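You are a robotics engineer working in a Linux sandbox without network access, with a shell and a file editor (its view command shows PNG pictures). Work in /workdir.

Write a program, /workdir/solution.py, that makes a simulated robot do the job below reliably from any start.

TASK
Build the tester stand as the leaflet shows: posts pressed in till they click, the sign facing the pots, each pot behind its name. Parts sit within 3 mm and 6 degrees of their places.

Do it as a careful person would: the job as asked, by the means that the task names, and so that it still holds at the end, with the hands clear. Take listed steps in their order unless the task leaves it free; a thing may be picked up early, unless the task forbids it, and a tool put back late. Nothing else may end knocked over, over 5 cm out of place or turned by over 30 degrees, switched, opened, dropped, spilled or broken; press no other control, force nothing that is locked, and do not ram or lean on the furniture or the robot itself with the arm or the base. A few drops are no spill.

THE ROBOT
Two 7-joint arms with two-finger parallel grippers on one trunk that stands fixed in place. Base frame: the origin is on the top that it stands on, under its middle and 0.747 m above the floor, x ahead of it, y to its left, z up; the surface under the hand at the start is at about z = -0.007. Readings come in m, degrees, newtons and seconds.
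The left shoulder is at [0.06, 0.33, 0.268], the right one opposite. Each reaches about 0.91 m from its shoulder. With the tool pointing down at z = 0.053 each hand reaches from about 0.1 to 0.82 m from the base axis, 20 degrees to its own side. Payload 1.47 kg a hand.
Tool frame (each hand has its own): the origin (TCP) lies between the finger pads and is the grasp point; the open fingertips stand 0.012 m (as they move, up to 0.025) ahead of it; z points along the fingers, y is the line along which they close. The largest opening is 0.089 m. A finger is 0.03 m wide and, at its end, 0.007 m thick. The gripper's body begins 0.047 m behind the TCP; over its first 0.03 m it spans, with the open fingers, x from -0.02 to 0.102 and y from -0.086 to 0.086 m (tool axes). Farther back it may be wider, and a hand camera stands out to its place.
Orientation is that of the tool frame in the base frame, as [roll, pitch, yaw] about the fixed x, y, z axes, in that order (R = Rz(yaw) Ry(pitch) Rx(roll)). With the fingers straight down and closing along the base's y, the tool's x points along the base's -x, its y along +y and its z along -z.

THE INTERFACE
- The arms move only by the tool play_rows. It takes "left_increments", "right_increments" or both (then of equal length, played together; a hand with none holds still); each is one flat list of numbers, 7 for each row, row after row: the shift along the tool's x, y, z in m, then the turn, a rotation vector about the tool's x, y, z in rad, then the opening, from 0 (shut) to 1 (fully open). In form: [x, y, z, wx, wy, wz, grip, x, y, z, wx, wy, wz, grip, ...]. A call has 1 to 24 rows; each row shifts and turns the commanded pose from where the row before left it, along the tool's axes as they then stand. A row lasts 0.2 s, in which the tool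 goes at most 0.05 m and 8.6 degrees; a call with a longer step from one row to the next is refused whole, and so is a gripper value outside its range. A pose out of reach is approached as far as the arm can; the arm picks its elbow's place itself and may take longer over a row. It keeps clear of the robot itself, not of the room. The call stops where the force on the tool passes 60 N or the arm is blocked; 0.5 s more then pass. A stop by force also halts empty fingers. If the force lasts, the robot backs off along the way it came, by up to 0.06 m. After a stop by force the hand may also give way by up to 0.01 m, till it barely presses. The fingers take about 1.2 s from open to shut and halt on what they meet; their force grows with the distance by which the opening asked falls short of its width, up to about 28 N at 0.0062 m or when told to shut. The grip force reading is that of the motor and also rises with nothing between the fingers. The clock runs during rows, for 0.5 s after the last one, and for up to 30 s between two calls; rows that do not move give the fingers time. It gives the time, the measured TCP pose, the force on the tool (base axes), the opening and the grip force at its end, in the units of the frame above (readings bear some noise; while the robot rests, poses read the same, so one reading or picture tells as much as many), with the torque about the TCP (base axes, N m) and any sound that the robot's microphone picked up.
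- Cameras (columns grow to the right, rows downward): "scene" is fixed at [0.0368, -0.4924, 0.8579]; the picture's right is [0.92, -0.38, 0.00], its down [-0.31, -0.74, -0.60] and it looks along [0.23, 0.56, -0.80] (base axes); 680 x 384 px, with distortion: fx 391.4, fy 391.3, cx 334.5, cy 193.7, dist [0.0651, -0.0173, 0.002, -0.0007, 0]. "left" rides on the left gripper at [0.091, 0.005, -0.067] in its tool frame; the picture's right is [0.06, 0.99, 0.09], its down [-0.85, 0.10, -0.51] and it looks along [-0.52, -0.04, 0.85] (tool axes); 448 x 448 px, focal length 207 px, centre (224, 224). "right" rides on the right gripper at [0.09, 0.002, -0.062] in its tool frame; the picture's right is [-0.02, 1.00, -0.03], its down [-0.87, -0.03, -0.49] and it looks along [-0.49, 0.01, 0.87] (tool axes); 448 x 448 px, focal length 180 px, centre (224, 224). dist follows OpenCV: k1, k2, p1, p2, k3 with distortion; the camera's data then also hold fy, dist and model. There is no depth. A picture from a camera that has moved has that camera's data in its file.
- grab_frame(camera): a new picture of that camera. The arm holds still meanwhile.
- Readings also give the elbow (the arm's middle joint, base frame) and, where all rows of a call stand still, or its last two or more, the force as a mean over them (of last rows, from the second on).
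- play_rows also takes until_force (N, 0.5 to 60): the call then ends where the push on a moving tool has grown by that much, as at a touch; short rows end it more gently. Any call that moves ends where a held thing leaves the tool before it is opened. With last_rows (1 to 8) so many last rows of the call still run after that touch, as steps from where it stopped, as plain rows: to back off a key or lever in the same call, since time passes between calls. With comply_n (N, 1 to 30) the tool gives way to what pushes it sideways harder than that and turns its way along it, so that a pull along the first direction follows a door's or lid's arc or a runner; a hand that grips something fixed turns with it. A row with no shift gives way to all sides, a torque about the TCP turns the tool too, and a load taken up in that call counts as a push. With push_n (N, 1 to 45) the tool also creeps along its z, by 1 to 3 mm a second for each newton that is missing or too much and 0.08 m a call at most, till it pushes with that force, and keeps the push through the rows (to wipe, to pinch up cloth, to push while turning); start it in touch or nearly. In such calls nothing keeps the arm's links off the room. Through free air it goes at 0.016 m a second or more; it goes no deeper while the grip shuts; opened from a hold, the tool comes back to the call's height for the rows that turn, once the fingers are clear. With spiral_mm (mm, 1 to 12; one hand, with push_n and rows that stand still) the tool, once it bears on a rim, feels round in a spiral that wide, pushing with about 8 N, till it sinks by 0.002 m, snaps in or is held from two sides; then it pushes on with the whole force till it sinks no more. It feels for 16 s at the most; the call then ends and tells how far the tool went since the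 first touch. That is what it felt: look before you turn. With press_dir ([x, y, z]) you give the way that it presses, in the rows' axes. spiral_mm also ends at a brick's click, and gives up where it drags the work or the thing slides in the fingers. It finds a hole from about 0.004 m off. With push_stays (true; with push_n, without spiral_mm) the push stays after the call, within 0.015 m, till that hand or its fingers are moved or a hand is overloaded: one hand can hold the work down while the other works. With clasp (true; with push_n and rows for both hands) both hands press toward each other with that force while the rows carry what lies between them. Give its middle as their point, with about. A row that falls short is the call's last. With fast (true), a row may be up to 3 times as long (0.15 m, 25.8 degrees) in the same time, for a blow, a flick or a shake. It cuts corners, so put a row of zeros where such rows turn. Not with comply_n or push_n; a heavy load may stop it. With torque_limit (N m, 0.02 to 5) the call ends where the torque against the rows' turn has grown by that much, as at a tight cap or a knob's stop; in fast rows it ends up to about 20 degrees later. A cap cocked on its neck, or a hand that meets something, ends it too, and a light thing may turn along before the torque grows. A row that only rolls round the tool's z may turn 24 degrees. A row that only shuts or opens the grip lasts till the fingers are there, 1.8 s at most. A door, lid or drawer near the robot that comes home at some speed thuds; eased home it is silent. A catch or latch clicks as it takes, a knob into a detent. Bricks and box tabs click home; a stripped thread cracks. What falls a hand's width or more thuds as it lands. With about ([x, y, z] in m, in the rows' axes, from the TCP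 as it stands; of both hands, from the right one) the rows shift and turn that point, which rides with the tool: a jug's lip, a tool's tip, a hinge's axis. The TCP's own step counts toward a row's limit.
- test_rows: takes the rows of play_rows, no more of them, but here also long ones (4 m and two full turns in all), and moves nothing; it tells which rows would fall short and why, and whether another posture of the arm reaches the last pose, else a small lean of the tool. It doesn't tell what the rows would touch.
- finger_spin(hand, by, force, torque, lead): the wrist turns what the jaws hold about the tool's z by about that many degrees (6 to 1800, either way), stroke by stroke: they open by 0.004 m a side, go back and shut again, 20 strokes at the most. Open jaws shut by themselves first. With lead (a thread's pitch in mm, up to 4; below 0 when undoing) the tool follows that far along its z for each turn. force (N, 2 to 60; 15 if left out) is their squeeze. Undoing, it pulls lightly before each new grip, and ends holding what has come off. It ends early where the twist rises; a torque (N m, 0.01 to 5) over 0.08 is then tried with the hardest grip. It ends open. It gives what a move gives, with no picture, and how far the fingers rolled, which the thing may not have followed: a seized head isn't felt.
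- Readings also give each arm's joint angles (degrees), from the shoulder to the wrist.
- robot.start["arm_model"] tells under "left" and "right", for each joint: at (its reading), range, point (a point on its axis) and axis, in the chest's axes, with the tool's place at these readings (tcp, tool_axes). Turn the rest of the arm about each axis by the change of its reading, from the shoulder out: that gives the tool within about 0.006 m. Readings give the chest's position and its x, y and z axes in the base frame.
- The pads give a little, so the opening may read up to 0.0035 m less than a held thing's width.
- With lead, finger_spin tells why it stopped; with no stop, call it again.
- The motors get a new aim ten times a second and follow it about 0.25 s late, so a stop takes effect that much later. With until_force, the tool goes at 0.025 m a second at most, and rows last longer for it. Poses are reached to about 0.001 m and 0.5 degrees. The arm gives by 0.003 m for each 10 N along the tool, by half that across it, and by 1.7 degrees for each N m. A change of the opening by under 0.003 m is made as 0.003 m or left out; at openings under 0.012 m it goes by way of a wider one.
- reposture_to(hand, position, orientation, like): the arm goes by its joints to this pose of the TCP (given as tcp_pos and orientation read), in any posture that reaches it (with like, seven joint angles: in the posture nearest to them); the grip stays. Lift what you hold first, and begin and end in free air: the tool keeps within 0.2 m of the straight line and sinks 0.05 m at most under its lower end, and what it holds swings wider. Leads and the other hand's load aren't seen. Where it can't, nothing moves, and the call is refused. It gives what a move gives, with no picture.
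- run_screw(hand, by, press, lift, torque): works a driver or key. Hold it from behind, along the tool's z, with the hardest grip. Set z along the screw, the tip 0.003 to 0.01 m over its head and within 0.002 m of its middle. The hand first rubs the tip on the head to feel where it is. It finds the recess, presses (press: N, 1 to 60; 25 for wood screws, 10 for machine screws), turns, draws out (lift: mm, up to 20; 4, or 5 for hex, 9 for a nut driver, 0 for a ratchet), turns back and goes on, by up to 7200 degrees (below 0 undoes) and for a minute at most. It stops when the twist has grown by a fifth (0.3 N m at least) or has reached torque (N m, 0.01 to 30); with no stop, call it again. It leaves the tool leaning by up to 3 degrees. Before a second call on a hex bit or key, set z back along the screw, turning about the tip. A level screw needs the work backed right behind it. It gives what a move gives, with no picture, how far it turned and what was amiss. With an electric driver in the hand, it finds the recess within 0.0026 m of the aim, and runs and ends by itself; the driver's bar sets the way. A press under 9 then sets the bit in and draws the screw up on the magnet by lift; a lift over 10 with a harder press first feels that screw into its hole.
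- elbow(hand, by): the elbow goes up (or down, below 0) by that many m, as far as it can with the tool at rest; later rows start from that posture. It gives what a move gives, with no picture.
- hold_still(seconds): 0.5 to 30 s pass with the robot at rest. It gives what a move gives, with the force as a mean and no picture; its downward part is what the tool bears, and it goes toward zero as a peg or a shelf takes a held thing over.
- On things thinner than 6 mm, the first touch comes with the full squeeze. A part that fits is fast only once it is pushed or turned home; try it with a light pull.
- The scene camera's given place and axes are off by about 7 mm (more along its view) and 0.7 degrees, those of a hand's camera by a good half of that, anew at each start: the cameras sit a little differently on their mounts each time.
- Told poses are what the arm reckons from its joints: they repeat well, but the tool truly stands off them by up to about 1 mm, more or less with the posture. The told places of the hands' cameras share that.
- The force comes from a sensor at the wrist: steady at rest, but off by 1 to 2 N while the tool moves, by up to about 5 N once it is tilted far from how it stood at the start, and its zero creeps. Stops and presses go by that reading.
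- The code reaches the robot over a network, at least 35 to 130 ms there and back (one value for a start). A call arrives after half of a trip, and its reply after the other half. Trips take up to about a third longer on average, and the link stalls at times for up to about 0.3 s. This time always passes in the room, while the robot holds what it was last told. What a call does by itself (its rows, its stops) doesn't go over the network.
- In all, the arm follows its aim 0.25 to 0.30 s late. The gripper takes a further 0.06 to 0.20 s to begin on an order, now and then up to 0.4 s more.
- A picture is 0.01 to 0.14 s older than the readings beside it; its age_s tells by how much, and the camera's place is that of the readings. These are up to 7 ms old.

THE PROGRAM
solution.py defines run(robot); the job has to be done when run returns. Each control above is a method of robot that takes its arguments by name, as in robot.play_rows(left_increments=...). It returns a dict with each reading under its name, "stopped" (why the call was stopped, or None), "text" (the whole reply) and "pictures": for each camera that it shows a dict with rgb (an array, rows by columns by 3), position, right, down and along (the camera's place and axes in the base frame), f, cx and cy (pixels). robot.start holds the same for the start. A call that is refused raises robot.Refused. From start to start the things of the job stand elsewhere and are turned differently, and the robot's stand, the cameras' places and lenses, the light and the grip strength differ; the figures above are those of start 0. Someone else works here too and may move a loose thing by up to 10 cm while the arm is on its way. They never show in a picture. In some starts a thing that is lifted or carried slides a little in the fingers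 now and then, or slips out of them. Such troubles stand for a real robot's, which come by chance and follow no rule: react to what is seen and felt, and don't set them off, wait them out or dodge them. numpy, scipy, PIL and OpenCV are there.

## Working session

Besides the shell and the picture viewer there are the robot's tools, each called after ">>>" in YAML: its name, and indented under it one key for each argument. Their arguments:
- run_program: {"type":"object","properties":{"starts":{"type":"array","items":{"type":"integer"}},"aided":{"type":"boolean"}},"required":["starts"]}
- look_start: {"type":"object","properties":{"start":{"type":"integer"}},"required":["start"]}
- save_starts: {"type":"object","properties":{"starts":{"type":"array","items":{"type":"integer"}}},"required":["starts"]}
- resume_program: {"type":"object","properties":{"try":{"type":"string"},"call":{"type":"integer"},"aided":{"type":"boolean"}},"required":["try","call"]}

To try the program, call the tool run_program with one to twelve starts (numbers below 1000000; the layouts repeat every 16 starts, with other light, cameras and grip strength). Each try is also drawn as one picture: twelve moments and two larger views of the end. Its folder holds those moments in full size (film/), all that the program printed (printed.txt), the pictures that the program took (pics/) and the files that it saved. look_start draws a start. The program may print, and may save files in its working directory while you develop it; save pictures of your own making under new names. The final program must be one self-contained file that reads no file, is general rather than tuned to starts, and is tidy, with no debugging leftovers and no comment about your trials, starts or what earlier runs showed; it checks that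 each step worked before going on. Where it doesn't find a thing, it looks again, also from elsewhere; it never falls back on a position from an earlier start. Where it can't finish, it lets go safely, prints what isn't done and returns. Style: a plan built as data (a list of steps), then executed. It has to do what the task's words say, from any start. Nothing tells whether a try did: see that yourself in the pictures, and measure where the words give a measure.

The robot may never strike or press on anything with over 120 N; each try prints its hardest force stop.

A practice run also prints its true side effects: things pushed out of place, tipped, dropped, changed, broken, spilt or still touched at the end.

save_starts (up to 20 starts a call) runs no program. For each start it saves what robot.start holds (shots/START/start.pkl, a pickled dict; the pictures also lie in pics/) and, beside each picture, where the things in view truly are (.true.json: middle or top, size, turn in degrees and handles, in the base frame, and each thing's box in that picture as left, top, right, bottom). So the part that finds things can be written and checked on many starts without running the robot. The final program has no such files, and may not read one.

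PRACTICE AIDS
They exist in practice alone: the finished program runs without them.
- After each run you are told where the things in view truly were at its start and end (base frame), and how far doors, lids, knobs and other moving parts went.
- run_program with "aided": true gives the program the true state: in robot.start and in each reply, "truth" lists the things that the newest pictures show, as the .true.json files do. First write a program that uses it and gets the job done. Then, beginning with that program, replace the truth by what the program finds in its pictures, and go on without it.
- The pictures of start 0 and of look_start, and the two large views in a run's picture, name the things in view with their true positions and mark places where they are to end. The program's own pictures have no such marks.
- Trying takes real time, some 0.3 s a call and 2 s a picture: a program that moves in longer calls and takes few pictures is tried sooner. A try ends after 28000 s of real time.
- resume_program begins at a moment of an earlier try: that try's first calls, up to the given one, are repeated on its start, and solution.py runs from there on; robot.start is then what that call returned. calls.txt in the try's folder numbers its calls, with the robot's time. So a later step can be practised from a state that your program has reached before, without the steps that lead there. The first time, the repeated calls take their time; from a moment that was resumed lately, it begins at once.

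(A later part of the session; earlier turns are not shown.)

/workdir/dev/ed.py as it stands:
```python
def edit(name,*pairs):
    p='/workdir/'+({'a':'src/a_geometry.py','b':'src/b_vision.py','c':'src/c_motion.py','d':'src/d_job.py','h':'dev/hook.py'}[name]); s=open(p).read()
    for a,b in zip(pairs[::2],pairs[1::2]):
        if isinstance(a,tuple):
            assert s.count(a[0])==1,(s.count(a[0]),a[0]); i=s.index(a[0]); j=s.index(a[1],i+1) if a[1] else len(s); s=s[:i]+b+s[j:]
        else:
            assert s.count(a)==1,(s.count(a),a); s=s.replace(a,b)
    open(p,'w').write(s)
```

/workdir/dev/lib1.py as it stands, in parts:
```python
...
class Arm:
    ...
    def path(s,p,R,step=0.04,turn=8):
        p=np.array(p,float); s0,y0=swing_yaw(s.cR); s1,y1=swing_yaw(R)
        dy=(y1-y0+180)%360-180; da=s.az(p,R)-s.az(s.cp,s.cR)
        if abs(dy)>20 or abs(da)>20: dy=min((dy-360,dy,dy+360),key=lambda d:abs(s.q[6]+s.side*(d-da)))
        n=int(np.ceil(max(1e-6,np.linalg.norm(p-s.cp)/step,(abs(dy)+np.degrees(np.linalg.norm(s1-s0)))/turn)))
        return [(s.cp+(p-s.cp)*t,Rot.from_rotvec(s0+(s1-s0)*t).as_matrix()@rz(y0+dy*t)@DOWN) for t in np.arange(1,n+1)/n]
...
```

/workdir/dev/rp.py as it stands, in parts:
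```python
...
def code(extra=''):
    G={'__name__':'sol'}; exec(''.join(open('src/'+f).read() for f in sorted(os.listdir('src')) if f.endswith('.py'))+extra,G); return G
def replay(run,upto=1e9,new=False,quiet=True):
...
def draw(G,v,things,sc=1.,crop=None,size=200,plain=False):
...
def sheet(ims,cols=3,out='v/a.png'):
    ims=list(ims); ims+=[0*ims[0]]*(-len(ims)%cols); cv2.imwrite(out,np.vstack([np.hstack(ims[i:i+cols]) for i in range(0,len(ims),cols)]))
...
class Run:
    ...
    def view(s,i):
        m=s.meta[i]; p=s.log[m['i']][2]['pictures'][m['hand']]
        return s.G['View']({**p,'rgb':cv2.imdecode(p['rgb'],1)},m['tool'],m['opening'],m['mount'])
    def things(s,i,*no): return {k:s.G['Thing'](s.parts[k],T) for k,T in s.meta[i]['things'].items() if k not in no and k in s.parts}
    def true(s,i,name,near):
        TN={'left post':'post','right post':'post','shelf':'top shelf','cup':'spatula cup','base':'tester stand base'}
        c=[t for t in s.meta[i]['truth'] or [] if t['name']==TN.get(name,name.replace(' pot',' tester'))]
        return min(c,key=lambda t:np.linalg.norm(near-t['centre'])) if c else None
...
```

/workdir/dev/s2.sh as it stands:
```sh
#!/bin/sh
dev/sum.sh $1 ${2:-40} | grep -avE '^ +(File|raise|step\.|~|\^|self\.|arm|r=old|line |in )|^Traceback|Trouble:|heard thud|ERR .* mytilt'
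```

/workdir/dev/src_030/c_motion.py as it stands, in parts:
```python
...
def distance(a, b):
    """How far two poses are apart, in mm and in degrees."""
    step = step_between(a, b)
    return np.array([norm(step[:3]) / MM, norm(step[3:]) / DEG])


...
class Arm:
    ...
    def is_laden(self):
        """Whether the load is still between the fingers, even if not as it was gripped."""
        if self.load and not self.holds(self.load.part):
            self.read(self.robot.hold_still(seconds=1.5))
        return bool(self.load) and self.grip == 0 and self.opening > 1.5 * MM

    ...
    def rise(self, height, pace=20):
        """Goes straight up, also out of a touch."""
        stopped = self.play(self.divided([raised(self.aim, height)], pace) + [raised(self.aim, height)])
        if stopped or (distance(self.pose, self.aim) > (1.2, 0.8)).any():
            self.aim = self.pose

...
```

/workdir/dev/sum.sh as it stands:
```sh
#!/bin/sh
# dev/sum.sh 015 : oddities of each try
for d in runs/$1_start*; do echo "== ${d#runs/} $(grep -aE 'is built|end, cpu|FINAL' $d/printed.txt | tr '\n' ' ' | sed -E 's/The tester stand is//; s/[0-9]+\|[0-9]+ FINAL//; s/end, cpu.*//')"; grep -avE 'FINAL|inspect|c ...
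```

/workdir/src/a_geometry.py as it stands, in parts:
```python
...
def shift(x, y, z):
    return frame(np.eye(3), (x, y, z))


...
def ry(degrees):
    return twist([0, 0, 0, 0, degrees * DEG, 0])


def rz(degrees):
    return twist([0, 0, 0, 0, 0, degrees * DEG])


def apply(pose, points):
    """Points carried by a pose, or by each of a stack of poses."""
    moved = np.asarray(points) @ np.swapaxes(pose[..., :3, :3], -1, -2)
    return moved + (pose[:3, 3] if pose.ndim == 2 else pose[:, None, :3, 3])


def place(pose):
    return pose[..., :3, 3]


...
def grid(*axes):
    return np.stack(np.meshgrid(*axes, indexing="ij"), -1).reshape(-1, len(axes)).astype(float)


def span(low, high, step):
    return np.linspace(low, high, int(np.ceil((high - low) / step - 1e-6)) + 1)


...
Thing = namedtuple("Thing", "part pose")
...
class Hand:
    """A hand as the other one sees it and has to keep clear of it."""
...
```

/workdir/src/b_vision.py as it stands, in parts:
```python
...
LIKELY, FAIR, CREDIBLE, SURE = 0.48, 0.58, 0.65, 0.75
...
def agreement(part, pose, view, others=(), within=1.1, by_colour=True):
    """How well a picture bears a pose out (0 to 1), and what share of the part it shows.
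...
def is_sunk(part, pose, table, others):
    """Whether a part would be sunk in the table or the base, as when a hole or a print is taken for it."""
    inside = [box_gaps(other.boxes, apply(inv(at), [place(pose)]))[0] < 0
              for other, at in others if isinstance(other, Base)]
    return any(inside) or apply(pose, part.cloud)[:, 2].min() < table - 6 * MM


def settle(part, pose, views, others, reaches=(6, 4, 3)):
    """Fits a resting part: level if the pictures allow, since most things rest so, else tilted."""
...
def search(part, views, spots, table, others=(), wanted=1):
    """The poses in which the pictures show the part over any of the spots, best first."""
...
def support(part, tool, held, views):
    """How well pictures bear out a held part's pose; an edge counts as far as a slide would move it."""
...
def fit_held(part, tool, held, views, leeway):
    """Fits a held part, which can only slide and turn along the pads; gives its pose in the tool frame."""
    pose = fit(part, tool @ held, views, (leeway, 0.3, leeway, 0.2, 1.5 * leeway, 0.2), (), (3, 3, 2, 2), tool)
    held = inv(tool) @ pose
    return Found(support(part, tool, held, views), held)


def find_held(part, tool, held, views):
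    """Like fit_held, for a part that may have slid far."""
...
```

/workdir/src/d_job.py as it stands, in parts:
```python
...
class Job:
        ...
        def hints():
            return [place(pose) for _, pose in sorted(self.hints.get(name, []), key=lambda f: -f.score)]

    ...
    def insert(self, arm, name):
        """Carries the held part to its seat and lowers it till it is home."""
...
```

>>> run_program:
  starts: [139,110,112,115,144,145,146,147]
  aided: true

```text
start 139: the program ran to its end; ended at 1101 s after 740 calls; force stops 0; side effects: none; picture: runs/031_start139/film.png
truly, at the start (base frame, m): top shelf middle [0.211, 0.341, 0.021], turned 110.0 degrees; sign middle [0.31, 0.289, 0.044], turned 95.0 degrees; spatula cup middle [0.197, -0.229, 0.026], turned -2.0 degrees; turmeric tester middle [0.196, -0.308, 0.023], turned -57.0 degrees; vanilla tester middle [0.333, -0.367, 0.023], turned -168.0 degrees; post middle [0.317, -0.23, 0.044], turned -87.0 degrees; post middle [0.32, -0.296, 0.044], turned 133.0 degrees; tester stand leaflet middle [0.498, -0.01, 0.142], turned -92.0 degrees; ribbon reel middle [0.522, -0.408, 0.012], turned -106.0 degrees; twine spool middle [0.639, -0.505, 0.043], turned -65.0 degrees; card pack middle [0.604, -0.313, 0.015], turned -96.0 degrees; tester pot tray middle [0.26, -0.298, 0.008], turned -87.0 degrees; tester stand base middle [0.224, -0.025, 0.007], turned -89.0 degrees
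truly, at the end (base frame, m): top shelf middle [0.271, -0.024, 0.073], turned -89.0 degrees; sign middle [0.271, 0.006, 0.106], turned -89.0 degrees; spatula cup middle [0.272, -0.076, 0.079], turned -94.0 degrees; lemongrass tester middle [0.197, 0.05, 0.024], turned 159.0 degrees; turmeric tester middle [0.199, -0.025, 0.024], turned 14.0 degrees; vanilla tester middle [0.199, -0.1, 0.024], turned 6.0 degrees; post middle [0.269, 0.072, 0.041], turned 64.0 degrees; post middle [0.273, -0.119, 0.041], turned -163.0 degrees
                                                                                                                                                                                                                                                                                                                                                                                                                                                                                                                                                                                                                                                                                                                                                                                                                                                                                                                                                                                                                                                                                                                                                                                                                                                                                                                                                                                                                                                                                                                                                                                                                                                                                                                                                                                                                                                                                                                                         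                                                                                                                                                                                                                                                                                                                                                                                                                                                                                                                                                                                                                                                         .

start 110: the program ran to its end; ended at 680 s after 489 calls; force stops 0; side effects: none; picture: runs/031_start110/film.png
truly, at the start (base frame, m): top shelf middle [0.217, 0.299, 0.015], turned -86.0 degrees; sign middle [0.322, 0.306, 0.037], turned 94.0 degrees; spatula cup middle [0.381, -0.325, 0.019], turned -123.0 degrees; lemongrass tester middle [0.25, -0.332, 0.017], turned -161.0 degrees; turmeric tester middle [0.252, -0.26, 0.017], turned 133.0 degrees; vanilla tester middle [0.26, -0.204, 0.017], turned -50.0 degrees; post middle [0.362, -0.189, 0.037], turned -84.0 degrees; post middle [0.369, -0.251, 0.037], turned -84.0 degrees; tester stand leaflet middle [0.517, 0.019, 0.116], turned -90.0 degrees; tester stand base middle [0.266, 0.014, 0.001], turned -86.0 degrees; tester pot tray middle [0.312, -0.257, 0.003], turned -84.0 degrees; ribbon reel middle [0.61, -0.376, 0.007], turned -101.0 degrees; tester board tray middle [0.264, 0.302, 0.002], turned -86.0 degrees; card pack middle [0.626, -0.238, 0.01], turned -54.0 degrees
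truly, at the end (base frame, m): top shelf middle [0.309, 0.017, 0.064], turned -86.0 degrees; sign middle [0.307, 0.045, 0.095], turned -86.0 degrees; spatula cup middle [0.313, -0.032, 0.07], turned 152.0 degrees; lemongrass tester middle [0.236, 0.084, 0.018], turned 7.0 degrees; turmeric tester middle [0.241, 0.014, 0.018], turned -97.0 degrees; vanilla tester middle [0.246, -0.06, 0.018], turned 168.0 degrees; post middle [0.303, 0.108, 0.034], turned -48.0 degrees; post middle [0.316, -0.073, 0.034], turned -24.0 degrees
                                                                                                                                                                                                                                                                                                                                                                                                                                                                                                                                                                                                                                                                                                                                                                                                                                                                                                                                                                                                                                                                                                                                                                                                                                                                                                                                                                                                                                                                                                                                                                                                                                                                                                                                                                                                                                                                                                                                         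                                                                                                                                                                                                                                                                                                                                                                                                                                                                                                                                                                                                                                                         .

start 112: the program ran to its end; ended at 976 s after 636 calls; force stops 0; side effects: none; picture: runs/031_start112/film.png
truly, at the start (base frame, m): top shelf middle [0.23, 0.391, 0.014], turned -102.0 degrees; sign middle [0.315, 0.327, 0.036], turned 95.0 degrees; spatula cup middle [0.274, -0.172, 0.019], turned 69.0 degrees; lemongrass tester middle [0.366, -0.281, 0.016], turned 27.0 degrees; turmeric tester middle [0.285, -0.299, 0.016], turned -152.0 degrees; vanilla tester middle [0.255, -0.235, 0.016], turned 177.0 degrees; post middle [0.36, -0.171, 0.036], turned -82.0 degrees; post middle [0.344, -0.223, 0.031], turned 10.0 degrees; tester stand leaflet middle [0.531, 0.034, 0.127], turned -81.0 degrees; twine spool middle [0.659, -0.453, 0.039], turned -118.0 degrees; ribbon reel middle [0.665, -0.345, 0.008], turned -74.0 degrees; card pack middle [0.655, -0.231, 0.008], turned -90.0 degrees; tester stand base middle [0.248, 0.017, 0.001], turned -83.0 degrees; tester pot tray middle [0.313, -0.239, 0.003], turned -82.0 degrees; tester board tray middle [0.259, 0.322, 0.002], turned -85.0 degrees
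truly, at the end (base frame, m): top shelf middle [0.292, 0.021, 0.063], turned -83.0 degrees; sign middle [0.289, 0.049, 0.094], turned -83.0 degrees; spatula cup middle [0.299, -0.028, 0.069], turned -27.0 degrees; lemongrass tester middle [0.215, 0.082, 0.017], turned -145.0 degrees; vanilla tester middle [0.232, -0.057, 0.017], turned -14.0 degrees; post middle [0.302, -0.068, 0.033], turned -59.0 degrees; post middle [0.281, 0.11, 0.033], turned 34.0 degrees
                                                                                                                                                                                                                                                                                                                                                                                                                                                                                                                                                                                                                                                                                                                                                                                                                                                                                                                                                                                                                                                                                                                                                                                                                                                                                                                                                                                                                                                                                                                                                                                                                                                                                                                                                                                                                                                                                                                                                                                                          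                                                                                                                                                                                                                                                                                                                                                                                                                                                                                                                                                                                        .

start 115: the program ran to its end; ended at 965 s after 602 calls; force stops 0; side effects: none; picture: runs/031_start115/film.png
truly, at the start (base frame, m): top shelf middle [0.184, 0.444, 0.01], turned 178.0 degrees; sign middle [0.357, 0.415, 0.04], turned 92.0 degrees; spatula cup middle [0.345, -0.281, 0.021], turned 53.0 degrees; lemongrass tester middle [0.244, -0.178, 0.018], turned 13.0 degrees; turmeric tester middle [0.235, -0.276, 0.018], turned -30.0 degrees; vanilla tester middle [0.248, -0.104, 0.018], turned -105.0 degrees; post middle [0.354, -0.12, 0.04], turned -88.0 degrees; post middle [0.326, -0.201, 0.009], turned -158.0 degrees; tester stand leaflet middle [0.542, 0.119, 0.13], turned -89.0 degrees; tester stand base middle [0.262, 0.087, 0.001], turned -88.0 degrees; tester pot tray middle [0.294, -0.191, 0.003], turned -88.0 degrees; ribbon reel middle [0.585, -0.302, 0.006], turned -82.0 degrees; card pack middle [0.625, -0.172, 0.007], turned -83.0 degrees; twine spool middle [0.68, -0.404, 0.037], turned -123.0 degrees
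truly, at the end (base frame, m): top shelf middle [0.184, 0.444, 0.01], turned 178.0 degrees; sign middle [0.357, 0.415, 0.04], turned 92.0 degrees; post middle [0.278, 0.253, 0.009], turned -132.0 degrees; post middle [0.307, 0.189, 0.037], turned 126.0 degrees; tester board tray middle [0.294, 0.413, 0.002], turned -88.0 degrees
                                                                                                                                                                                                                                                                                                                                                                                                                                                                                                                                                                                                                                                                                                                                                                                                                                                                                                                                                                                                                                                                                                                                                                                                                                                                                                                                                                                                                                                                                                                                                                                                                                                                                                                                                                                                                                                                                                                                                                                                                                                                                                                                                 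                                                                                                                                                                                                                                                                                                                                                                                                                                                 .

start 144: the program ran to its end; ended at 903 s after 623 calls; force stops 0; side effects: none; picture: runs/031_start144/film.png
truly, at the start (base frame, m): top shelf middle [0.23, 0.391, 0.014], turned -102.0 degrees; sign middle [0.315, 0.327, 0.036], turned 95.0 degrees; spatula cup middle [0.274, -0.172, 0.019], turned 69.0 degrees; lemongrass tester middle [0.366, -0.281, 0.016], turned 27.0 degrees; turmeric tester middle [0.285, -0.299, 0.016], turned -152.0 degrees; vanilla tester middle [0.255, -0.235, 0.016], turned 177.0 degrees; post middle [0.36, -0.171, 0.036], turned -82.0 degrees; post middle [0.344, -0.223, 0.031], turned 10.0 degrees; tester stand leaflet middle [0.531, 0.034, 0.127], turned -81.0 degrees; tester stand base middle [0.248, 0.017, 0.001], turned -83.0 degrees; tester pot tray middle [0.313, -0.239, 0.003], turned -82.0 degrees; card pack middle [0.655, -0.231, 0.008], turned -90.0 degrees; ribbon reel middle [0.665, -0.345, 0.008], turned -74.0 degrees; twine spool middle [0.659, -0.453, 0.039], turned -118.0 degrees; tester board tray middle [0.259, 0.322, 0.002], turned -85.0 degrees
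truly, at the end (base frame, m): top shelf middle [0.289, 0.021, 0.063], turned -83.0 degrees; sign middle [0.286, 0.049, 0.094], turned -83.0 degrees; spatula cup middle [0.295, -0.027, 0.069], turned 39.0 degrees; lemongrass tester middle [0.215, 0.083, 0.017], turned -164.0 degrees; turmeric tester middle [0.223, 0.013, 0.017], turned 15.0 degrees; vanilla tester middle [0.231, -0.057, 0.017], turned -41.0 degrees; post middle [0.279, 0.11, 0.033], turned -48.0 degrees; post middle [0.301, -0.068, 0.033], turned -32.0 degrees
                                                                                                                                                                                                                                                                                                                                                                                                                                                                                                                                                                                                                                                                                                                                                                                                                                                                                                                                                                                                                                                                                                                                                                                                                                                                                                                                                                                                                                                                                                                                                                                                                                                                                                                                                                                                                                                                                                                                       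                                                                                                                                                                                                                                                                                                                                                                                                                                                                                                                                                                                                                                                           .

start 145: the program ran to its end; ended at 758 s after 561 calls; force stops 0; side effects: none; picture: runs/031_start145/film.png
truly, at the start (base frame, m): top shelf middle [0.145, 0.48, 0.013], turned -169.0 degrees; sign middle [0.307, 0.431, 0.037], turned 97.0 degrees; spatula cup middle [0.362, -0.192, 0.019], turned 146.0 degrees; lemongrass tester middle [0.3, -0.188, 0.016], turned 59.0 degrees; turmeric tester middle [0.279, -0.058, 0.016], turned -64.0 degrees; vanilla tester middle [0.282, -0.133, 0.016], turned -33.0 degrees; post middle [0.343, -0.053, 0.007], turned -117.0 degrees; post middle [0.378, -0.115, 0.037], turned -84.0 degrees; tester stand leaflet middle [0.506, 0.186, 0.126], turned -85.0 degrees; tester pot tray middle [0.318, -0.121, 0.002], turned -84.0 degrees; tester stand base middle [0.26, 0.137, 0.0], turned -83.0 degrees; tester board tray middle [0.247, 0.425, 0.001], turned -83.0 degrees; card pack middle [0.664, -0.138, 0.007], turned -97.0 degrees; ribbon reel middle [0.625, -0.245, 0.005], turned -95.0 degrees
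truly, at the end (base frame, m): top shelf middle [0.307, 0.143, 0.066], turned -83.0 degrees; sign middle [0.303, 0.173, 0.099], turned -83.0 degrees; lemongrass tester middle [0.226, 0.21, 0.017], turned 170.0 degrees; turmeric tester middle [0.235, 0.135, 0.017], turned 12.0 degrees; vanilla tester middle [0.243, 0.06, 0.017], turned -30.0 degrees; post middle [0.317, 0.048, 0.034], turned 73.0 degrees; post middle [0.295, 0.238, 0.034], turned -26.0 degrees; tester board tray middle [0.247, 0.425, 0.001], turned -83.0 degrees
truly, parts that move: brown carton back wall turns from 90 (shut) to 0 (open) degrees: 178 at the start, 178 to 178 on the way, 178 at the end
                                                                                                                                                                                                                                                                                                                                                                                                                                                                                                                                                                                                                                                                                                                                                                                                                                                                                                                                                                                                                                                                                                                                                                                                                                                                                                                                                                                                                                                                                                                                                                                                                                                                                                                                                                                     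                                                                                                                                                                                                                                                                                                                                                                                                                                                                                                                                                                                                                                                                                                                                                                                                             .

start 146: the program ran to its end; ended at 1447 s after 901 calls; force stops 0; side effects: none; picture: runs/031_start146/film.png
truly, at the start (base frame, m): top shelf middle [0.153, 0.509, 0.016], turned 14.0 degrees; sign middle [0.319, 0.501, 0.046], turned 98.0 degrees; spatula cup middle [0.268, -0.049, 0.027], turned 118.0 degrees; lemongrass tester middle [0.254, -0.201, 0.024], turned 159.0 degrees; turmeric tester middle [0.251, -0.12, 0.024], turned 72.0 degrees; vanilla tester middle [0.369, -0.195, 0.024], turned 58.0 degrees; post middle [0.367, -0.044, 0.046], turned -88.0 degrees; post middle [0.369, -0.112, 0.046], turned -85.0 degrees; mailer bundle middle [0.555, 0.586, 0.021], turned -73.0 degrees; tester pot tray middle [0.307, -0.115, 0.009], turned -88.0 degrees; tester stand leaflet middle [0.52, 0.179, 0.138], turned -84.0 degrees; tester board tray middle [0.257, 0.492, 0.008], turned -82.0 degrees; tester stand base middle [0.254, 0.149, 0.007], turned -84.0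 degrees; ribbon reel middle [0.584, -0.242, 0.013], turned -55.0 degrees; card pack middle [0.666, -0.11, 0.014], turned -94.0 degrees
truly, at the end (base frame, m): top shelf middle [0.302, 0.155, 0.076], turned -84.0 degrees; sign middle [0.299, 0.187, 0.11], turned -84.0 degrees; spatula cup middle [0.308, 0.101, 0.082], turned -16.0 degrees; lemongrass tester middle [0.219, 0.225, 0.025], turned -71.0 degrees; turmeric tester middle [0.227, 0.147, 0.025], turned -13.0 degrees; vanilla tester middle [0.235, 0.069, 0.025], turned -128.0 degrees; post middle [0.312, 0.055, 0.043], turned -74.0 degrees; post middle [0.292, 0.253, 0.043], turned -53.0 degrees; tester board tray middle [0.257, 0.492, 0.008], turned -82.0 degrees
                                                                                                                                                                                                                                                                                                                                                                                                                                                                                                                                                                                                                                                                                                                                                                                                                                                                                                                                                                                                                                                                                                                                                                                                                                                                                                                                                                                                                                                                                                                                                                                                                                                                                                                          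                                                                                                                                                                                                                                                                                                                                                                                                                                                                                                                                                                                                                                                                                                                                                                                                                                                                        .

start 147: the program ran to its end; ended at 950 s after 564 calls; force stops 0; side effects: none; picture: runs/031_start147/film.png
truly, at the start (base frame, m): top shelf middle [0.184, 0.444, 0.01], turned 178.0 degrees; sign middle [0.357, 0.415, 0.04], turned 92.0 degrees; spatula cup middle [0.345, -0.281, 0.021], turned 53.0 degrees; lemongrass tester middle [0.244, -0.178, 0.018], turned 13.0 degrees; turmeric tester middle [0.235, -0.276, 0.018], turned -30.0 degrees; vanilla tester middle [0.248, -0.104, 0.018], turned -105.0 degrees; post middle [0.354, -0.12, 0.04], turned -88.0 degrees; post middle [0.326, -0.201, 0.009], turned -158.0 degrees; tester stand leaflet middle [0.542, 0.119, 0.13], turned -89.0 degrees; tester pot tray middle [0.294, -0.191, 0.003], turned -88.0 degrees; ribbon reel middle [0.585, -0.302, 0.006], turned -82.0 degrees; card pack middle [0.625, -0.172, 0.007], turned -83.0 degrees; tester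 stand base middle [0.262, 0.087, 0.001], turned -88.0 degrees; twine spool middle [0.68, -0.404, 0.037], turned -123.0 degrees; tester board tray middle [0.294, 0.413, 0.002], turned -88.0 degrees; mailer bundle middle [0.614, 0.5, 0.074], turned -86.0 degrees
truly, at the end (base frame, m): top shelf middle [0.311, 0.09, 0.07], turned -88.0 degrees; sign middle [0.31, 0.122, 0.104], turned -88.0 degrees; spatula cup middle [0.314, 0.036, 0.077], turned -43.0 degrees; lemongrass tester middle [0.054, 0.221, 0.015], turned 119.0 degrees; turmeric tester middle [0.235, -0.276, 0.018], turned -30.0 degrees; vanilla tester middle [0.248, -0.105, 0.018], turned -105.0 degrees; post middle [0.307, 0.189, 0.037], turned -52.0 degrees; post middle [0.314, -0.011, 0.037], turned -173.0 degrees; tester board tray middle [0.294, 0.413, 0.002], turned -88.0 degrees
                                                                                                                                                                                                                                                                                                                                                                                                                                                                                                                                                                                                                                                                                                                                                                                                                                                                                                                                                                                                                                                                                                                                                                                                                                                                                                                                                                                                                                                                                                                                                                                          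                                                                                                                                                                                                                                                                                                                                                                                                                                                                                                                                                                                                                                                                                                                                                                                                                                                                                                                                                                                                        .
```

```bash
cd /workdir; dev/s2.sh 031 24 | cut -c1-130
```

```text
== 031_start110  built.  worst 2.1 [] 2 489|680 
91|121 CHAOS drop left post [302.8 108.4 91.4] yaw -116 tilt 0
the left post slipped out; looking again
422|580 CHAOS drop vanilla pot [224.5 -58.8 88.6] yaw 15 tilt 8
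the vanilla pot slipped out; looking again
== 031_start112  built.  worst 1.8 [] 2 636|976 
316|446 CHAOS drop cup [276.0 -63.1 152.9] yaw 97 tilt 8
the cup slipped out; looking again
340|486  choose right [225.9 -40.3 48.1] yaw -88 tilt 35 cost 3.6 open 52 STOPOVER Cup[298.5 -186.3 19.0] yaw 0.0 tilt 0.0
465|674 CHAOS drop turmeric pot [252.3 -186.0 135.4] yaw -118 tilt 6
the turmeric pot slipped out; looking again
486|713  choose right [245.8 -115.2 45.0] yaw -54 tilt 35 cost 4.0 open 47 STOPOVER Pot[365.0 -287.9 18.6] yaw 0.0 tilt 90.0
514|783  choose right [379.9 -290.0 35.1] yaw 172 tilt 32 cost 3.0 open 57 STOPOVER Pot[312.7 -294.7 16.5] yaw 0.0 tilt 0.0
== 031_start115  worst 381.8 ['right post [-200.3 0.0 0.3] yaw 126.0 tilt 180', 'shelf [-359.4 -114.5 -59.3] yaw 178.0 tilt 0', 's
92|133 CHAOS drop left post [306.5 188.0 104.1] yaw -118 tilt 0
the left post slipped out; looking again
132|199 REFUSED reposture_to 
the right arm fell short; looking from there
150|231   LOST right post v46
156|242  choose right [314.3 -202.0 26.0] yaw -173 tilt 12 cost 1.9 open 90 STOPOVER Roller[305.8 88.2 21.9] yaw 0.0 tilt 0.0
208|334 REFUSED reposture_to 
209|337 REFUSED reposture_to 
210|339 REFUSED reposture_to 
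the left arm fell short
211|341 REFUSED reposture_to 
325|524 REFUSED reposture_to 
the right arm fell short; looking from there
Broke off: the right post was not found.
== 031_start139  built.  worst 1.5 [] 2 740|1101 
89|130 CHAOS drop left post [284.3 -29.1 107.4] yaw -123 tilt 0
the left post slipped out; looking again
417|621 CHAOS drop lemongrass pot [293.0 -271.8 162.6] yaw -150 tilt 8
the lemongrass pot slipped out; looking again
the lemongrass pot slipped out; looking again
the turmeric pot doesn't go into its place; looking again
== 031_start144  built.  worst 1.3 [] 2 623|902 
146|194 CHAOS drop right post [321.8 -145.0 122.2] yaw -144 tilt 0
the right post slipped out; looking again
201|283   LOST cup v50
506|698 CHAOS drop vanilla pot [212.3 -66.5 88.9] yaw -23 tilt 16
the vanilla pot slipped out; looking again
527|735  choose right [222.8 -59.2 43.1] yaw -169 tilt 33 cost 2.8 open 57 STOPOVER Pot[272.2 -186.5 17.3] yaw 0.0 tilt 90.0
== 031_start145  built.  worst 1.5 [] 2 561|758 
96|124 CHAOS drop left post [322.6 120.5 114.2] yaw -116 tilt 0
the left post slipped out; looking again
493|662 CHAOS drop vanilla pot [224.5 48.8 87.3] yaw 6 tilt 8
the vanilla pot slipped out; looking again
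== 031_start146  built.  worst 1.9 [] 2 900|1447 
288|406 CHAOS drop cup [288.2 61.6 173.9] yaw 106 tilt 16
the cup slipped out; looking again
357|542 REFUSED reposture_to 
the right arm fell short; looking from there
428|696  choose right [238.2 76.0 50.4] yaw 41 tilt 18 cost 2.9 open 56 STOPOVER Cup[289.5 -47.4 25.8] yaw 0.0 tilt 90.0
the cup can't be set down as it is held; looking again
the cup can't be set down as it is held; looking again
the cup can't be set down as it is held; looking again
the cup can't be set down as it is held; looking again
the cup can't be set down as it is held; looking again
755|1223 CHAOS drop turmeric pot [188.0 51.7 105.9] yaw -41 tilt 4
the turmeric pot slipped out; looking again
778|1259  choose right [136.2 53.5 34.3] yaw -175 tilt 0 cost 0.4 open 61 STOPOVER Pot[246.9 -48.8 26.3] yaw 0.0 tilt 90.0
== 031_start147  worst 362.1 ['cup [-2.0 1.8 0.7] yaw -43.0 tilt 0', 'lemongrass pot [-62.1 -175.9 -3.9] yaw 119.0 tilt 89', 'turm
93|130 CHAOS drop left post [307.7 188.7 104.0] yaw -118 tilt 0
the left post slipped out; looking again
133|190   LOST right post v34
334|491 CHAOS drop lemongrass pot [164.7 87.1 112.5] yaw -40 tilt 5
the lemongrass pot slipped out; looking again
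355|530 REFUSED reposture_to 
the right arm fell short; looking again
365|550 REFUSED reposture_to 
368|552   test: right hand would fall short: row 1 (row 1: the arm would meet the robot's body; short by 0.062 m and 0.0 degrees; 
the right arm doesn't reach there; looking again
377|569 REFUSED reposture_to 
379|575   test: right hand would fall short: row 1 (row 1: the arm would meet the robot's body; short by 0.06 m and 0.0 degrees; n
the right arm doesn't reach there; looking again
387|587  choose right [45.6 217.2 31.1] yaw 27 tilt 32 cost 3.9 open 61 STOPOVER Pot[355.3 -255.2 15.8] yaw 0.0 tilt 0.0
the right arm fell short; looking again
399|613  choose right [41.3 212.3 30.6] yaw -156 tilt 33 cost 2.0 open 61 STOPOVER Pot[355.3 -255.2 18.1] yaw 0.0 tilt 90.0
400|634 REFUSED reposture_to 
403|636   test: right hand would fall short: row 1 (row 1: the arm would meet the robot's body; short by 0.061 m and 0.0 degrees; 
the right arm doesn't reach there; looking again
411|647  choose right [50.2 215.2 35.8] yaw 25 tilt 27 cost 3.6 open 61 STOPOVER Pot[355.3 -255.2 18.1] yaw 0.0 tilt 90.0
415|665   test: right hand would fall short: row 1 (row 1: the arm would meet the robot's body; short by 0.055 m and 0.0 degrees; 
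the right arm doesn't reach there; looking again
424|676  choose right [42.1 212.6 30.5] yaw -155 tilt 21 cost 3.8 open 61 STOPOVER Pot[355.3 -255.2 18.1] yaw 0.0 tilt 90.0
```

```bash
cd /workdir && export OPENBLAS_NUM_THREADS=1; grep -a -A34 'CHAOS drop cup' runs/031_start146/printed.txt | cut -c1-150; cat > dev/y16.py <<'E'
import sys,time; sys.path.insert(0,'dev')
from rp import *
G=code(); globals().update({k:v for k,v in G.items() if k not in('run','__name__')})
r=Run(G,'031_115'); M=r.meta; part=r.parts['left post']; c=np.array([.278,.253,.009]); ims=[]
i0=next(i for i in range(20,len(M)) if M[i-1]['load'] is not None and M[i]['load'] is None); print(i0,r.true(i0+1,'left post',c))
vs=[r.view(k) for k in range(i0,i0+3)]; th=r.things(i0,'left post')
F=search(part,vs,c[:2]+grid(*[span(-.1,.1,3e-3)]*2),r.table,list(th.values())); print([(place(f.pose)*1e3,f.pose[:3,2].round(2).tolist(),round(f.score,2)) for f in F])
b=max((settle(part,shift(*c)@rz(a)@ry(t),vs,list(th.values())) for a in range(0,360,15) for t in (90,75)),key=lambda f:f.score); print('best',b.score,place(b.pose)*1e3,b.pose[:3,2].round(2).tolist(),[np.round([agreement(part,b.pose,v,th.values(),by_colour=k) for k in (1,0)],2).tolist() for v in vs],is_sunk(part,b.pose,r.table,th.values()))
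ims+=[draw(G,v,[Thing(part,b.pose)],3,c,150) for v in vs]
T=r.things(43)['right post'].pose; th=r.things(43,'right post')
for k in (44,45,46):
    v=r.view(k); print(k,np.round([agreement(part,T,v,th.values(),by_colour=q) for q in (1,0)],2).tolist(),norm(v.eye-place(T))); ims.append(draw(G,v,[Thing(part,T)],3,place(T),150))
sheet(ims,3)
E
python3 dev/y16.py
```

```text
288|406 CHAOS drop cup [288.2 61.6 173.9] yaw 106 tilt 16
the cup slipped out; looking again
357|542 REFUSED reposture_to it found no way there; nothing moved
the right arm fell short; looking from there
428|696 inspect cup v118 [238.6 71.8 29.6] yaw 41.0 tilt 105.3 q0.56 ERR [-0.4 -1.2 -0.4] tyaw 135.0 ttilt 107
428|696  choose right [238.2 76.0 50.4] yaw 41 tilt 18 cost 2.9 open 56 STOPOVER Cup[289.5 -47.4 25.8] yaw 0.0 tilt 90.0
435|734   lower 45.3 went 45.7 F [-0.3 0.1 -0.2]
438|736  picked v121 open 44.7/40.5
447|752   lower 48.0 went 33.0 F [-0.5 0.0 0.0]
456|765 inspect cup v124 [288.7 -51.7 25.4] yaw 178.9 tilt 90.0 q0.73 ERR [0.7 -0.7 0.4] tyaw -91.0 ttilt 90
456|765  choose right [310.6 -52.1 42.1] yaw -1 tilt 32 cost 2.4 open 56 
464|783   lower 45.4 went 45.8 F [-1.0 0.1 -0.5]
467|785  picked v127 open 44.1/40.5
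the cup can't be set down as it is held; looking again
474|796   lower 48.0 went 32.7 F [-1.2 -0.8 0.1]
494|823 inspect cup v130 [288.6 -51.4 26.0] yaw 178.7 tilt 90.0 q0.78 ERR [0.6 -0.4 1.0] tyaw -91.0 ttilt 90
494|823  choose left [310.5 -54.8 42.4] yaw 2 tilt 33 cost 1.9 open 56 
503|842   lower 45.4 went 46.3 F [1.0 -0.2 -1.2]
506|843  picked v133 open 43.5/40.5
the cup can't be set down as it is held; looking again
513|855   lower 48.0 went 32.7 F [1.1 0.4 -0.3]
534|886 inspect cup v136 [288.3 -50.7 25.3] yaw 178.5 tilt 90.0 q0.70 ERR [0.3 -0.7 0.3] tyaw -91.0 ttilt 90
534|886  choose right [310.2 -51.3 42.0] yaw -2 tilt 32 cost 2.5 open 56 
541|908   lower 45.3 went 45.9 F [-0.7 -0.1 -0.5]
544|910  picked v139 open 44.1/40.5
the cup can't be set down as it is held; looking again
551|921   lower 48.0 went 31.9 F [-0.8 -0.2 0.2]
572|950 inspect cup v142 [288.5 -49.7 26.2] yaw 178.8 tilt 90.0 q0.76 ERR [0.5 -0.7 1.2] tyaw -91.0 ttilt 90
572|950  choose left [310.3 -53.1 42.7] yaw 2 tilt 33 cost 1.9 open 56 
580|968   lower 45.3 went 46.7 F [1.2 -0.2 -0.8]
583|970  picked v145 open 43.5/40.5
the cup can't be set down as it is held; looking again
590|982   lower 48.0 went 31.6 F [1.8 0.2 -0.2]
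611|1011 inspect cup v148 [287.9 -48.7 25.2] yaw 178.8 tilt 90.0 q0.70 ERR [-0.1 -0.7 0.2] tyaw -91.0 ttilt 90
611|1011  choose right [309.8 -49.2 41.9] yaw -1 tilt 32 cost 2.8 open 56 
26 {'name': 'post', 'centre': [0.279, 0.254, 0.009], 'size': [0.023, 0.023, 0.076], 'yaw': -131.0, 'tilt': 104, 'foot_top_z': [-0.016, 0.034]}
[(array([278.3, 253.4,   7.4]), [-0.52, 0.82, 0.25], 0.61)]
best 0.616496473445488 [278.3 253.4   7.4] [0.52, -0.82, -0.25] [[[0.68, 0.89], [0.68, 0.89]], [[0.56, 1.0], [0.56, 1.0]], [[0.61, 1.0], [0.61, 1.0]]] False
44 [[0.03, 1.0], [0.23, 1.0]] 0.2564825432617345
45 [[0.02, 1.0], [0.16, 1.0]] 0.31338432014087103
46 [[0.04, 1.0], [0.27, 1.0]] 0.32140395642295516
```

View /workdir/v/a.png

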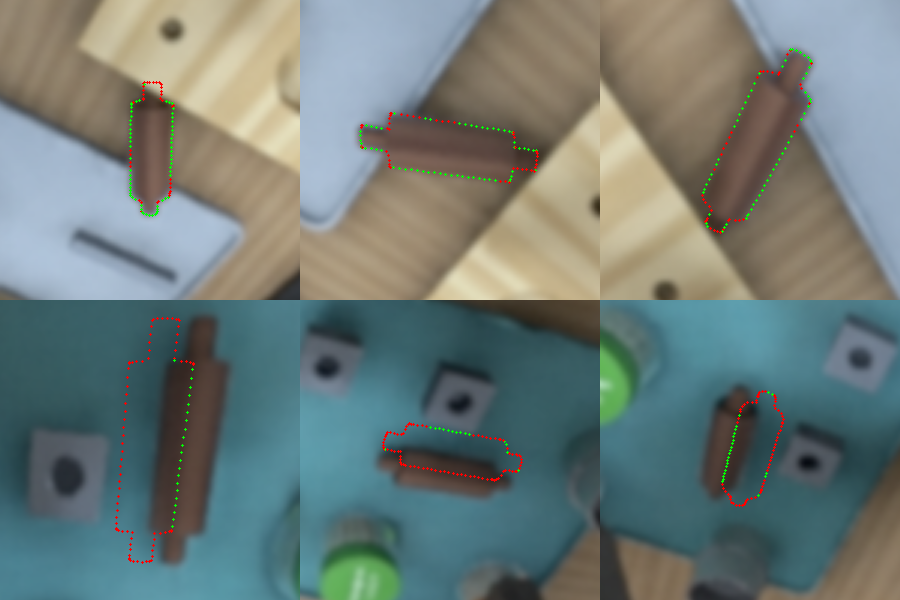

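```bash
cd /workdir && export OPENBLAS_NUM_THREADS=1 && python3 - <<'E'
import sys; sys.path.insert(0,'dev')
from ed import edit
edit('d','''                found.sort(key=lambda f: (f.score < CREDIBLE, -abs(f.pose[2, 2])))
                for name, (score, pose) in zip(missing, found):
''','''                for score, pose in sorted(found, key=lambda f: (f.score < CREDIBLE, -abs(f.pose[2, 2]))):
                    name = missing.pop(np.argmin([distance(self.things[twin].pose, pose)[0] if twin in self.things
                                                  else np.inf for twin in missing]))
''',
'''            if arm.is_laden():
                arm.rise(np.clip''','''            if arm.is_laden():
                self.failures.append(option.tool)
                arm.rise(np.clip''',
"for spot in hints()[:1])","for spot in hints()[:2])")
E
grep -a -B12 -A12 "doesn't go into" runs/031_start139/printed.txt | cut -c1-170; grep -a -A14 "STOPOVER Roller" runs/031_start115/printed.txt | cut -c1-170
```

```text
585|870   hold v137+1 [184.3 -15.3 71.3] yaw -39 tilt 22 slid [-0.2 0.3 15.9] 4.9 ERR [11.1 -9.5 7.5] tyaw 78.0 ttilt 0 mytilt 4.7
588|874   lower 32.6 went 1.6 F [-0.2 -0.6 0.3]
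589|875   lower 31.0 went 0.0 F [0.0 -1.0 0.2]
604|911   hold v140+1 [185.3 -14.0 53.9] yaw -40 tilt 26 slid [7.6 -13.3 -8.7] 4.5 ERR [-1.5 1.2 -1.2] tyaw 78.0 ttilt 0 mytilt 5.1
607|915   lower 27.5 went 8.3 F [0.1 -0.4 -1.1]
608|916   lower 19.2 went 1.8 F [-1.4 0.7 -0.3]
609|918   lower 17.4 went 0.0 F [-2.3 0.0 0.2]
611|919   host True [0.3 -1.1 0.0]
623|934   hold v143+1 [194.4 -22.1 65.1] yaw -39 tilt 31 slid [0.1 -0.2 0.2] 0.0 ERR [-1.6 1.5 -1.5] tyaw 78.0 ttilt 4 mytilt 0.3
626|939   lower 27.7 went 8.0 F [-0.2 -0.7 -0.7]
627|940   lower 19.7 went 1.0 F [-0.6 0.2 -0.1]
628|941   lower 18.7 went 0.7 F [-2.0 -0.2 1.2]
the turmeric pot doesn't go into its place; looking again
638|959   lower 48.0 went 30.8 F [0.7 -0.8 -0.1]
649|974 inspect turmeric pot v147 [195.6 -305.6 22.3] yaw 8.1 tilt 0.0 q0.83 ERR [0.6 0.4 -0.7] tyaw -115.0 ttilt 0
649|974  choose right [199.2 -304.8 47.8] yaw -168 tilt 24 cost 0.8 open 59 
657|987   lower 45.4 went 45.6 F [0.6 -0.5 -0.1]
660|990  picked v150 open 43.6/43.4
668|1001   hold v152+0 [195.2 -22.7 77.5] yaw -39 tilt 24 slid [0.0 0.0 0.0] 0.0 ERR [-0.8 0.9 -0.9] tyaw 14.0 ttilt 0 mytilt 0.1
670|1006   lower 28.0 went 17.2 F [0.7 -0.5 0.4]
681|1021 inspect turmeric pot v155 OFF [0.1 0.2 -0.9] yaw -70.2 tilt 0.0 q0.80 ERR [-0.5 -0.5 -1.3] tyaw 14.0 ttilt 0
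691|1034 inspect vanilla pot v158 [332.9 -366.9 21.8] yaw -0.0 tilt 0.0 q0.85 ERR [0.9 0.1 -1.2] tyaw -168.0 ttilt 0
691|1034  choose right [335.3 -367.3 47.0] yaw 171 tilt 16 cost 0.5 open 59 
699|1047   lower 44.4 went 44.5 F [1.0 -0.6 -0.3]
702|1048  picked v161 open 43.6/43.4
156|242  choose right [314.3 -202.0 26.0] yaw -173 tilt 12 cost 1.9 open 90 STOPOVER Roller[305.8 88.2 21.9] yaw 0.0 tilt 0.0
162|267   lower 44.5 went 43.9 F [-0.2 -0.4 0.3]
165|269  picked v52 open 75.5/23.1
173|281   lower 48.0 went 33.3 F [0.0 -0.3 0.4]
188|304 inspect left post v58 [306.6 88.5 20.9] yaw -90.6 tilt 90.0 q0.76 ERR [-0.4 -0.5 -1.1] tyaw 179.0 ttilt 90
188|304  choose right [306.8 108.8 44.1] yaw -91 tilt 25 cost 0.9 open 39 
196|322   lower 45.0 went 45.6 F [0.4 -0.3 0.8]
199|324  picked v61 open 22.7/23.1
207|334   host True [1.2 0.3 -0.0]
208|334 REFUSED reposture_to it found no way there; nothing moved
209|337 REFUSED reposture_to it found no way there; nothing moved
210|339 REFUSED reposture_to it found no way there; nothing moved
the left arm fell short
211|341 REFUSED reposture_to it found no way there; nothing moved
214|345   hold v63+0 [283.8 187.0 85.7] yaw -178 tilt 65 slid [-0.0 -0.0 0.0] 0.0 ERR [0.6 -0.4 -0.2] tyaw 126.0 ttilt 180 mytilt 0.2
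```

```bash
cd /workdir && grep -a -B26 "doesn't go into" runs/031_start139/printed.txt | head -15 | cut -c1-170
```

```text
482|719  picked v118 open 43.6/43.4
490|729   hold v120+0 [195.5 50.5 76.0] yaw -9 tilt 8 slid [-0.0 -0.0 0.0] 0.0 ERR [-0.6 0.3 -1.3] tyaw 159.0 ttilt 0 mytilt 0.1
493|735   lower 28.5 went 18.3 F [0.4 -0.8 0.2]
504|749 inspect lemongrass pot v123 OFF [-0.5 0.9 -0.8] yaw 10.0 tilt 0.0 q0.76 ERR [0.3 -0.2 -1.3] tyaw 159.0 ttilt 0
514|762 inspect turmeric pot v126 [196.3 -308.3 22.4] yaw -0.0 tilt 0.0 q0.81 ERR [0.3 -0.3 -0.6] tyaw -57.0 ttilt 0
514|762  choose right [199.9 -307.7 47.8] yaw -172 tilt 24 cost 0.8 open 59 
522|774   lower 45.1 went 45.3 F [0.3 0.1 -0.5]
525|776  picked v129 open 43.6/43.4
544|802   hold v131+1 [195.8 -23.3 76.5] yaw -39 tilt 24 slid [-8.1 14.0 3.5] 2.7 ERR [11.9 -9.5 -3.5] tyaw 78.0 ttilt 1 mytilt 2.6
547|807   lower 28.5 went 8.2 F [0.4 -0.9 0.1]
548|808   lower 20.3 went 0.0 F [0.5 -0.7 0.2]
564|828   hold v134+1 [184.6 -13.0 74.3] yaw -39 tilt 21 slid [0.6 -1.0 -0.0] 0.2 ERR [11.0 -8.9 -3.5] tyaw 78.0 ttilt 2 mytilt 0.2
567|832   lower 27.7 went 7.4 F [0.6 -0.9 0.0]
568|833   lower 20.3 went 0.0 F [0.5 -0.9 -0.1]
585|870   hold v137+1 [184.3 -15.3 71.3] yaw -39 tilt 22 slid [-0.2 0.3 15.9] 4.9 ERR [11.1 -9.5 7.5] tyaw 78.0 ttilt 0 mytilt 4.7
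```

```bash
cd /workdir && export OPENBLAS_NUM_THREADS=1; cat > dev/y17.py <<'E'
import sys,time; sys.path.insert(0,'dev')
from rp import *
G=code(); globals().update({k:v for k,v in G.items() if k not in('run','__name__')})
r=Run(G,'031_139'); M=r.meta; n='turmeric pot'; part=r.parts[n]
v0,v1,v2=[r.view(k) for k in (129,131,132)]; H=M[129]['load']; T0,T1=M[129]['tool'],M[131]['tool']; v2.screens=[Thing(Hand(M[131]['opening']),T1)]
look=fit_held(part,T0,H,[v0],.5); print('look',look.score)
t0,t1=r.true(129,n,0),r.true(131,n,0); d=apply(inv(T1),t1['centre'])-apply(inv(T0),t0['centre']); print('true slide',d*1e3)
f=find_held(part,T1,look.pose,[v1]); print('own',f.score,(place(f.pose)-place(look.pose))*1e3,'stay',fit_held(part,T1,look.pose,[v1],.5).score)
Ht=shift(d[0],0,d[2])@look.pose; ft=fit_held(part,T1,Ht,[v1],2); print('true own',ft.score,(place(ft.pose)-place(look.pose))*1e3)
H1=f.pose@inv(look.pose)@H
for nm,h in (('from moved',H1),('from old',H),('from true',Ht)):
    g=find_held(part,T1,h,[v1,v2]); print(nm,g.score,(place(g.pose)-place(H))*1e3,[round(support(part,T1,g.pose,[v]),2) for v in (v1,v2)])
W=M[133]['load']; c=place(T1@H)
sheet([draw(G,v0,[Thing(part,T0@look.pose)],2,place(T0@H),150),draw(G,v1,[Thing(part,T1@W)],2,c,150),draw(G,v2,[Thing(part,T1@W)],4,c,150),draw(G,v1,[Thing(part,T1@g.pose)],2,c,150),draw(G,v2,[Thing(part,T1@g.pose)],4,c,150)],5)
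E
python3 dev/y17.py
```

```text
look 0.5633386387122901Traceback (most recent call last):
  File "/workdir/dev/y17.py", line 7, in <module>
    t0,t1=r.true(129,n,0),r.true(131,n,0); d=apply(inv(T1),t1['centre'])-apply(inv(T0),t0['centre']); print('true slide',d*1e3)
          ~~~~~~^^^^^^^^^
  File "/workdir/dev/rp.py", line 73, in true
    return min(c,key=lambda t:np.linalg.norm(near-t['centre'])) if c else None
           ~~~^^^^^^^^^^^^^^^^^^^^^^^^^^^^^^^^^^^^^^^^^^^^^^^^^
  File "/workdir/dev/rp.py", line 73, in <lambda>
    return min(c,key=lambda t:np.linalg.norm(near-t['centre'])) if c else None
                                             ~~~~^~~~~~~~~~~~
TypeError: unsupported operand type(s) for -: 'int' and 'list'
```

View /workdir/v/a.png

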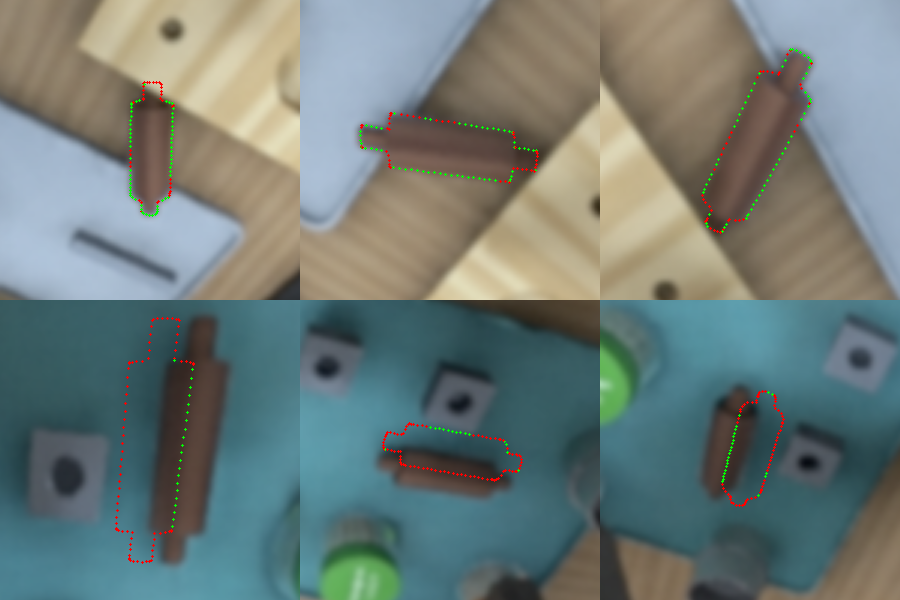

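```bash
cd /workdir && export OPENBLAS_NUM_THREADS=1; sed -i 's/,n,0)/,n,np.zeros(3))/g' dev/y17.py; python3 dev/y17.py
```

```text
look 0.5633386387122901
true slide [-2.8 -0.2 -4.6]
own 0.6018455868921967 [-15.7  -0.1   3.2] stay 0.10886075737403245
true own 0.5078369947824243 [-1.8  0.1 -5.4]
from moved 0.4193062752726482 [-14.9   0.    2. ] [np.float64(0.58), np.float64(0.0)]
from old 0.3931847243418401 [-16.7   0.1   3.7] [np.float64(0.54), np.float64(0.02)]
from true 0.3801142227450547 [-1.4  0.2 -6.4] [np.float64(0.5), np.float64(0.03)]
```

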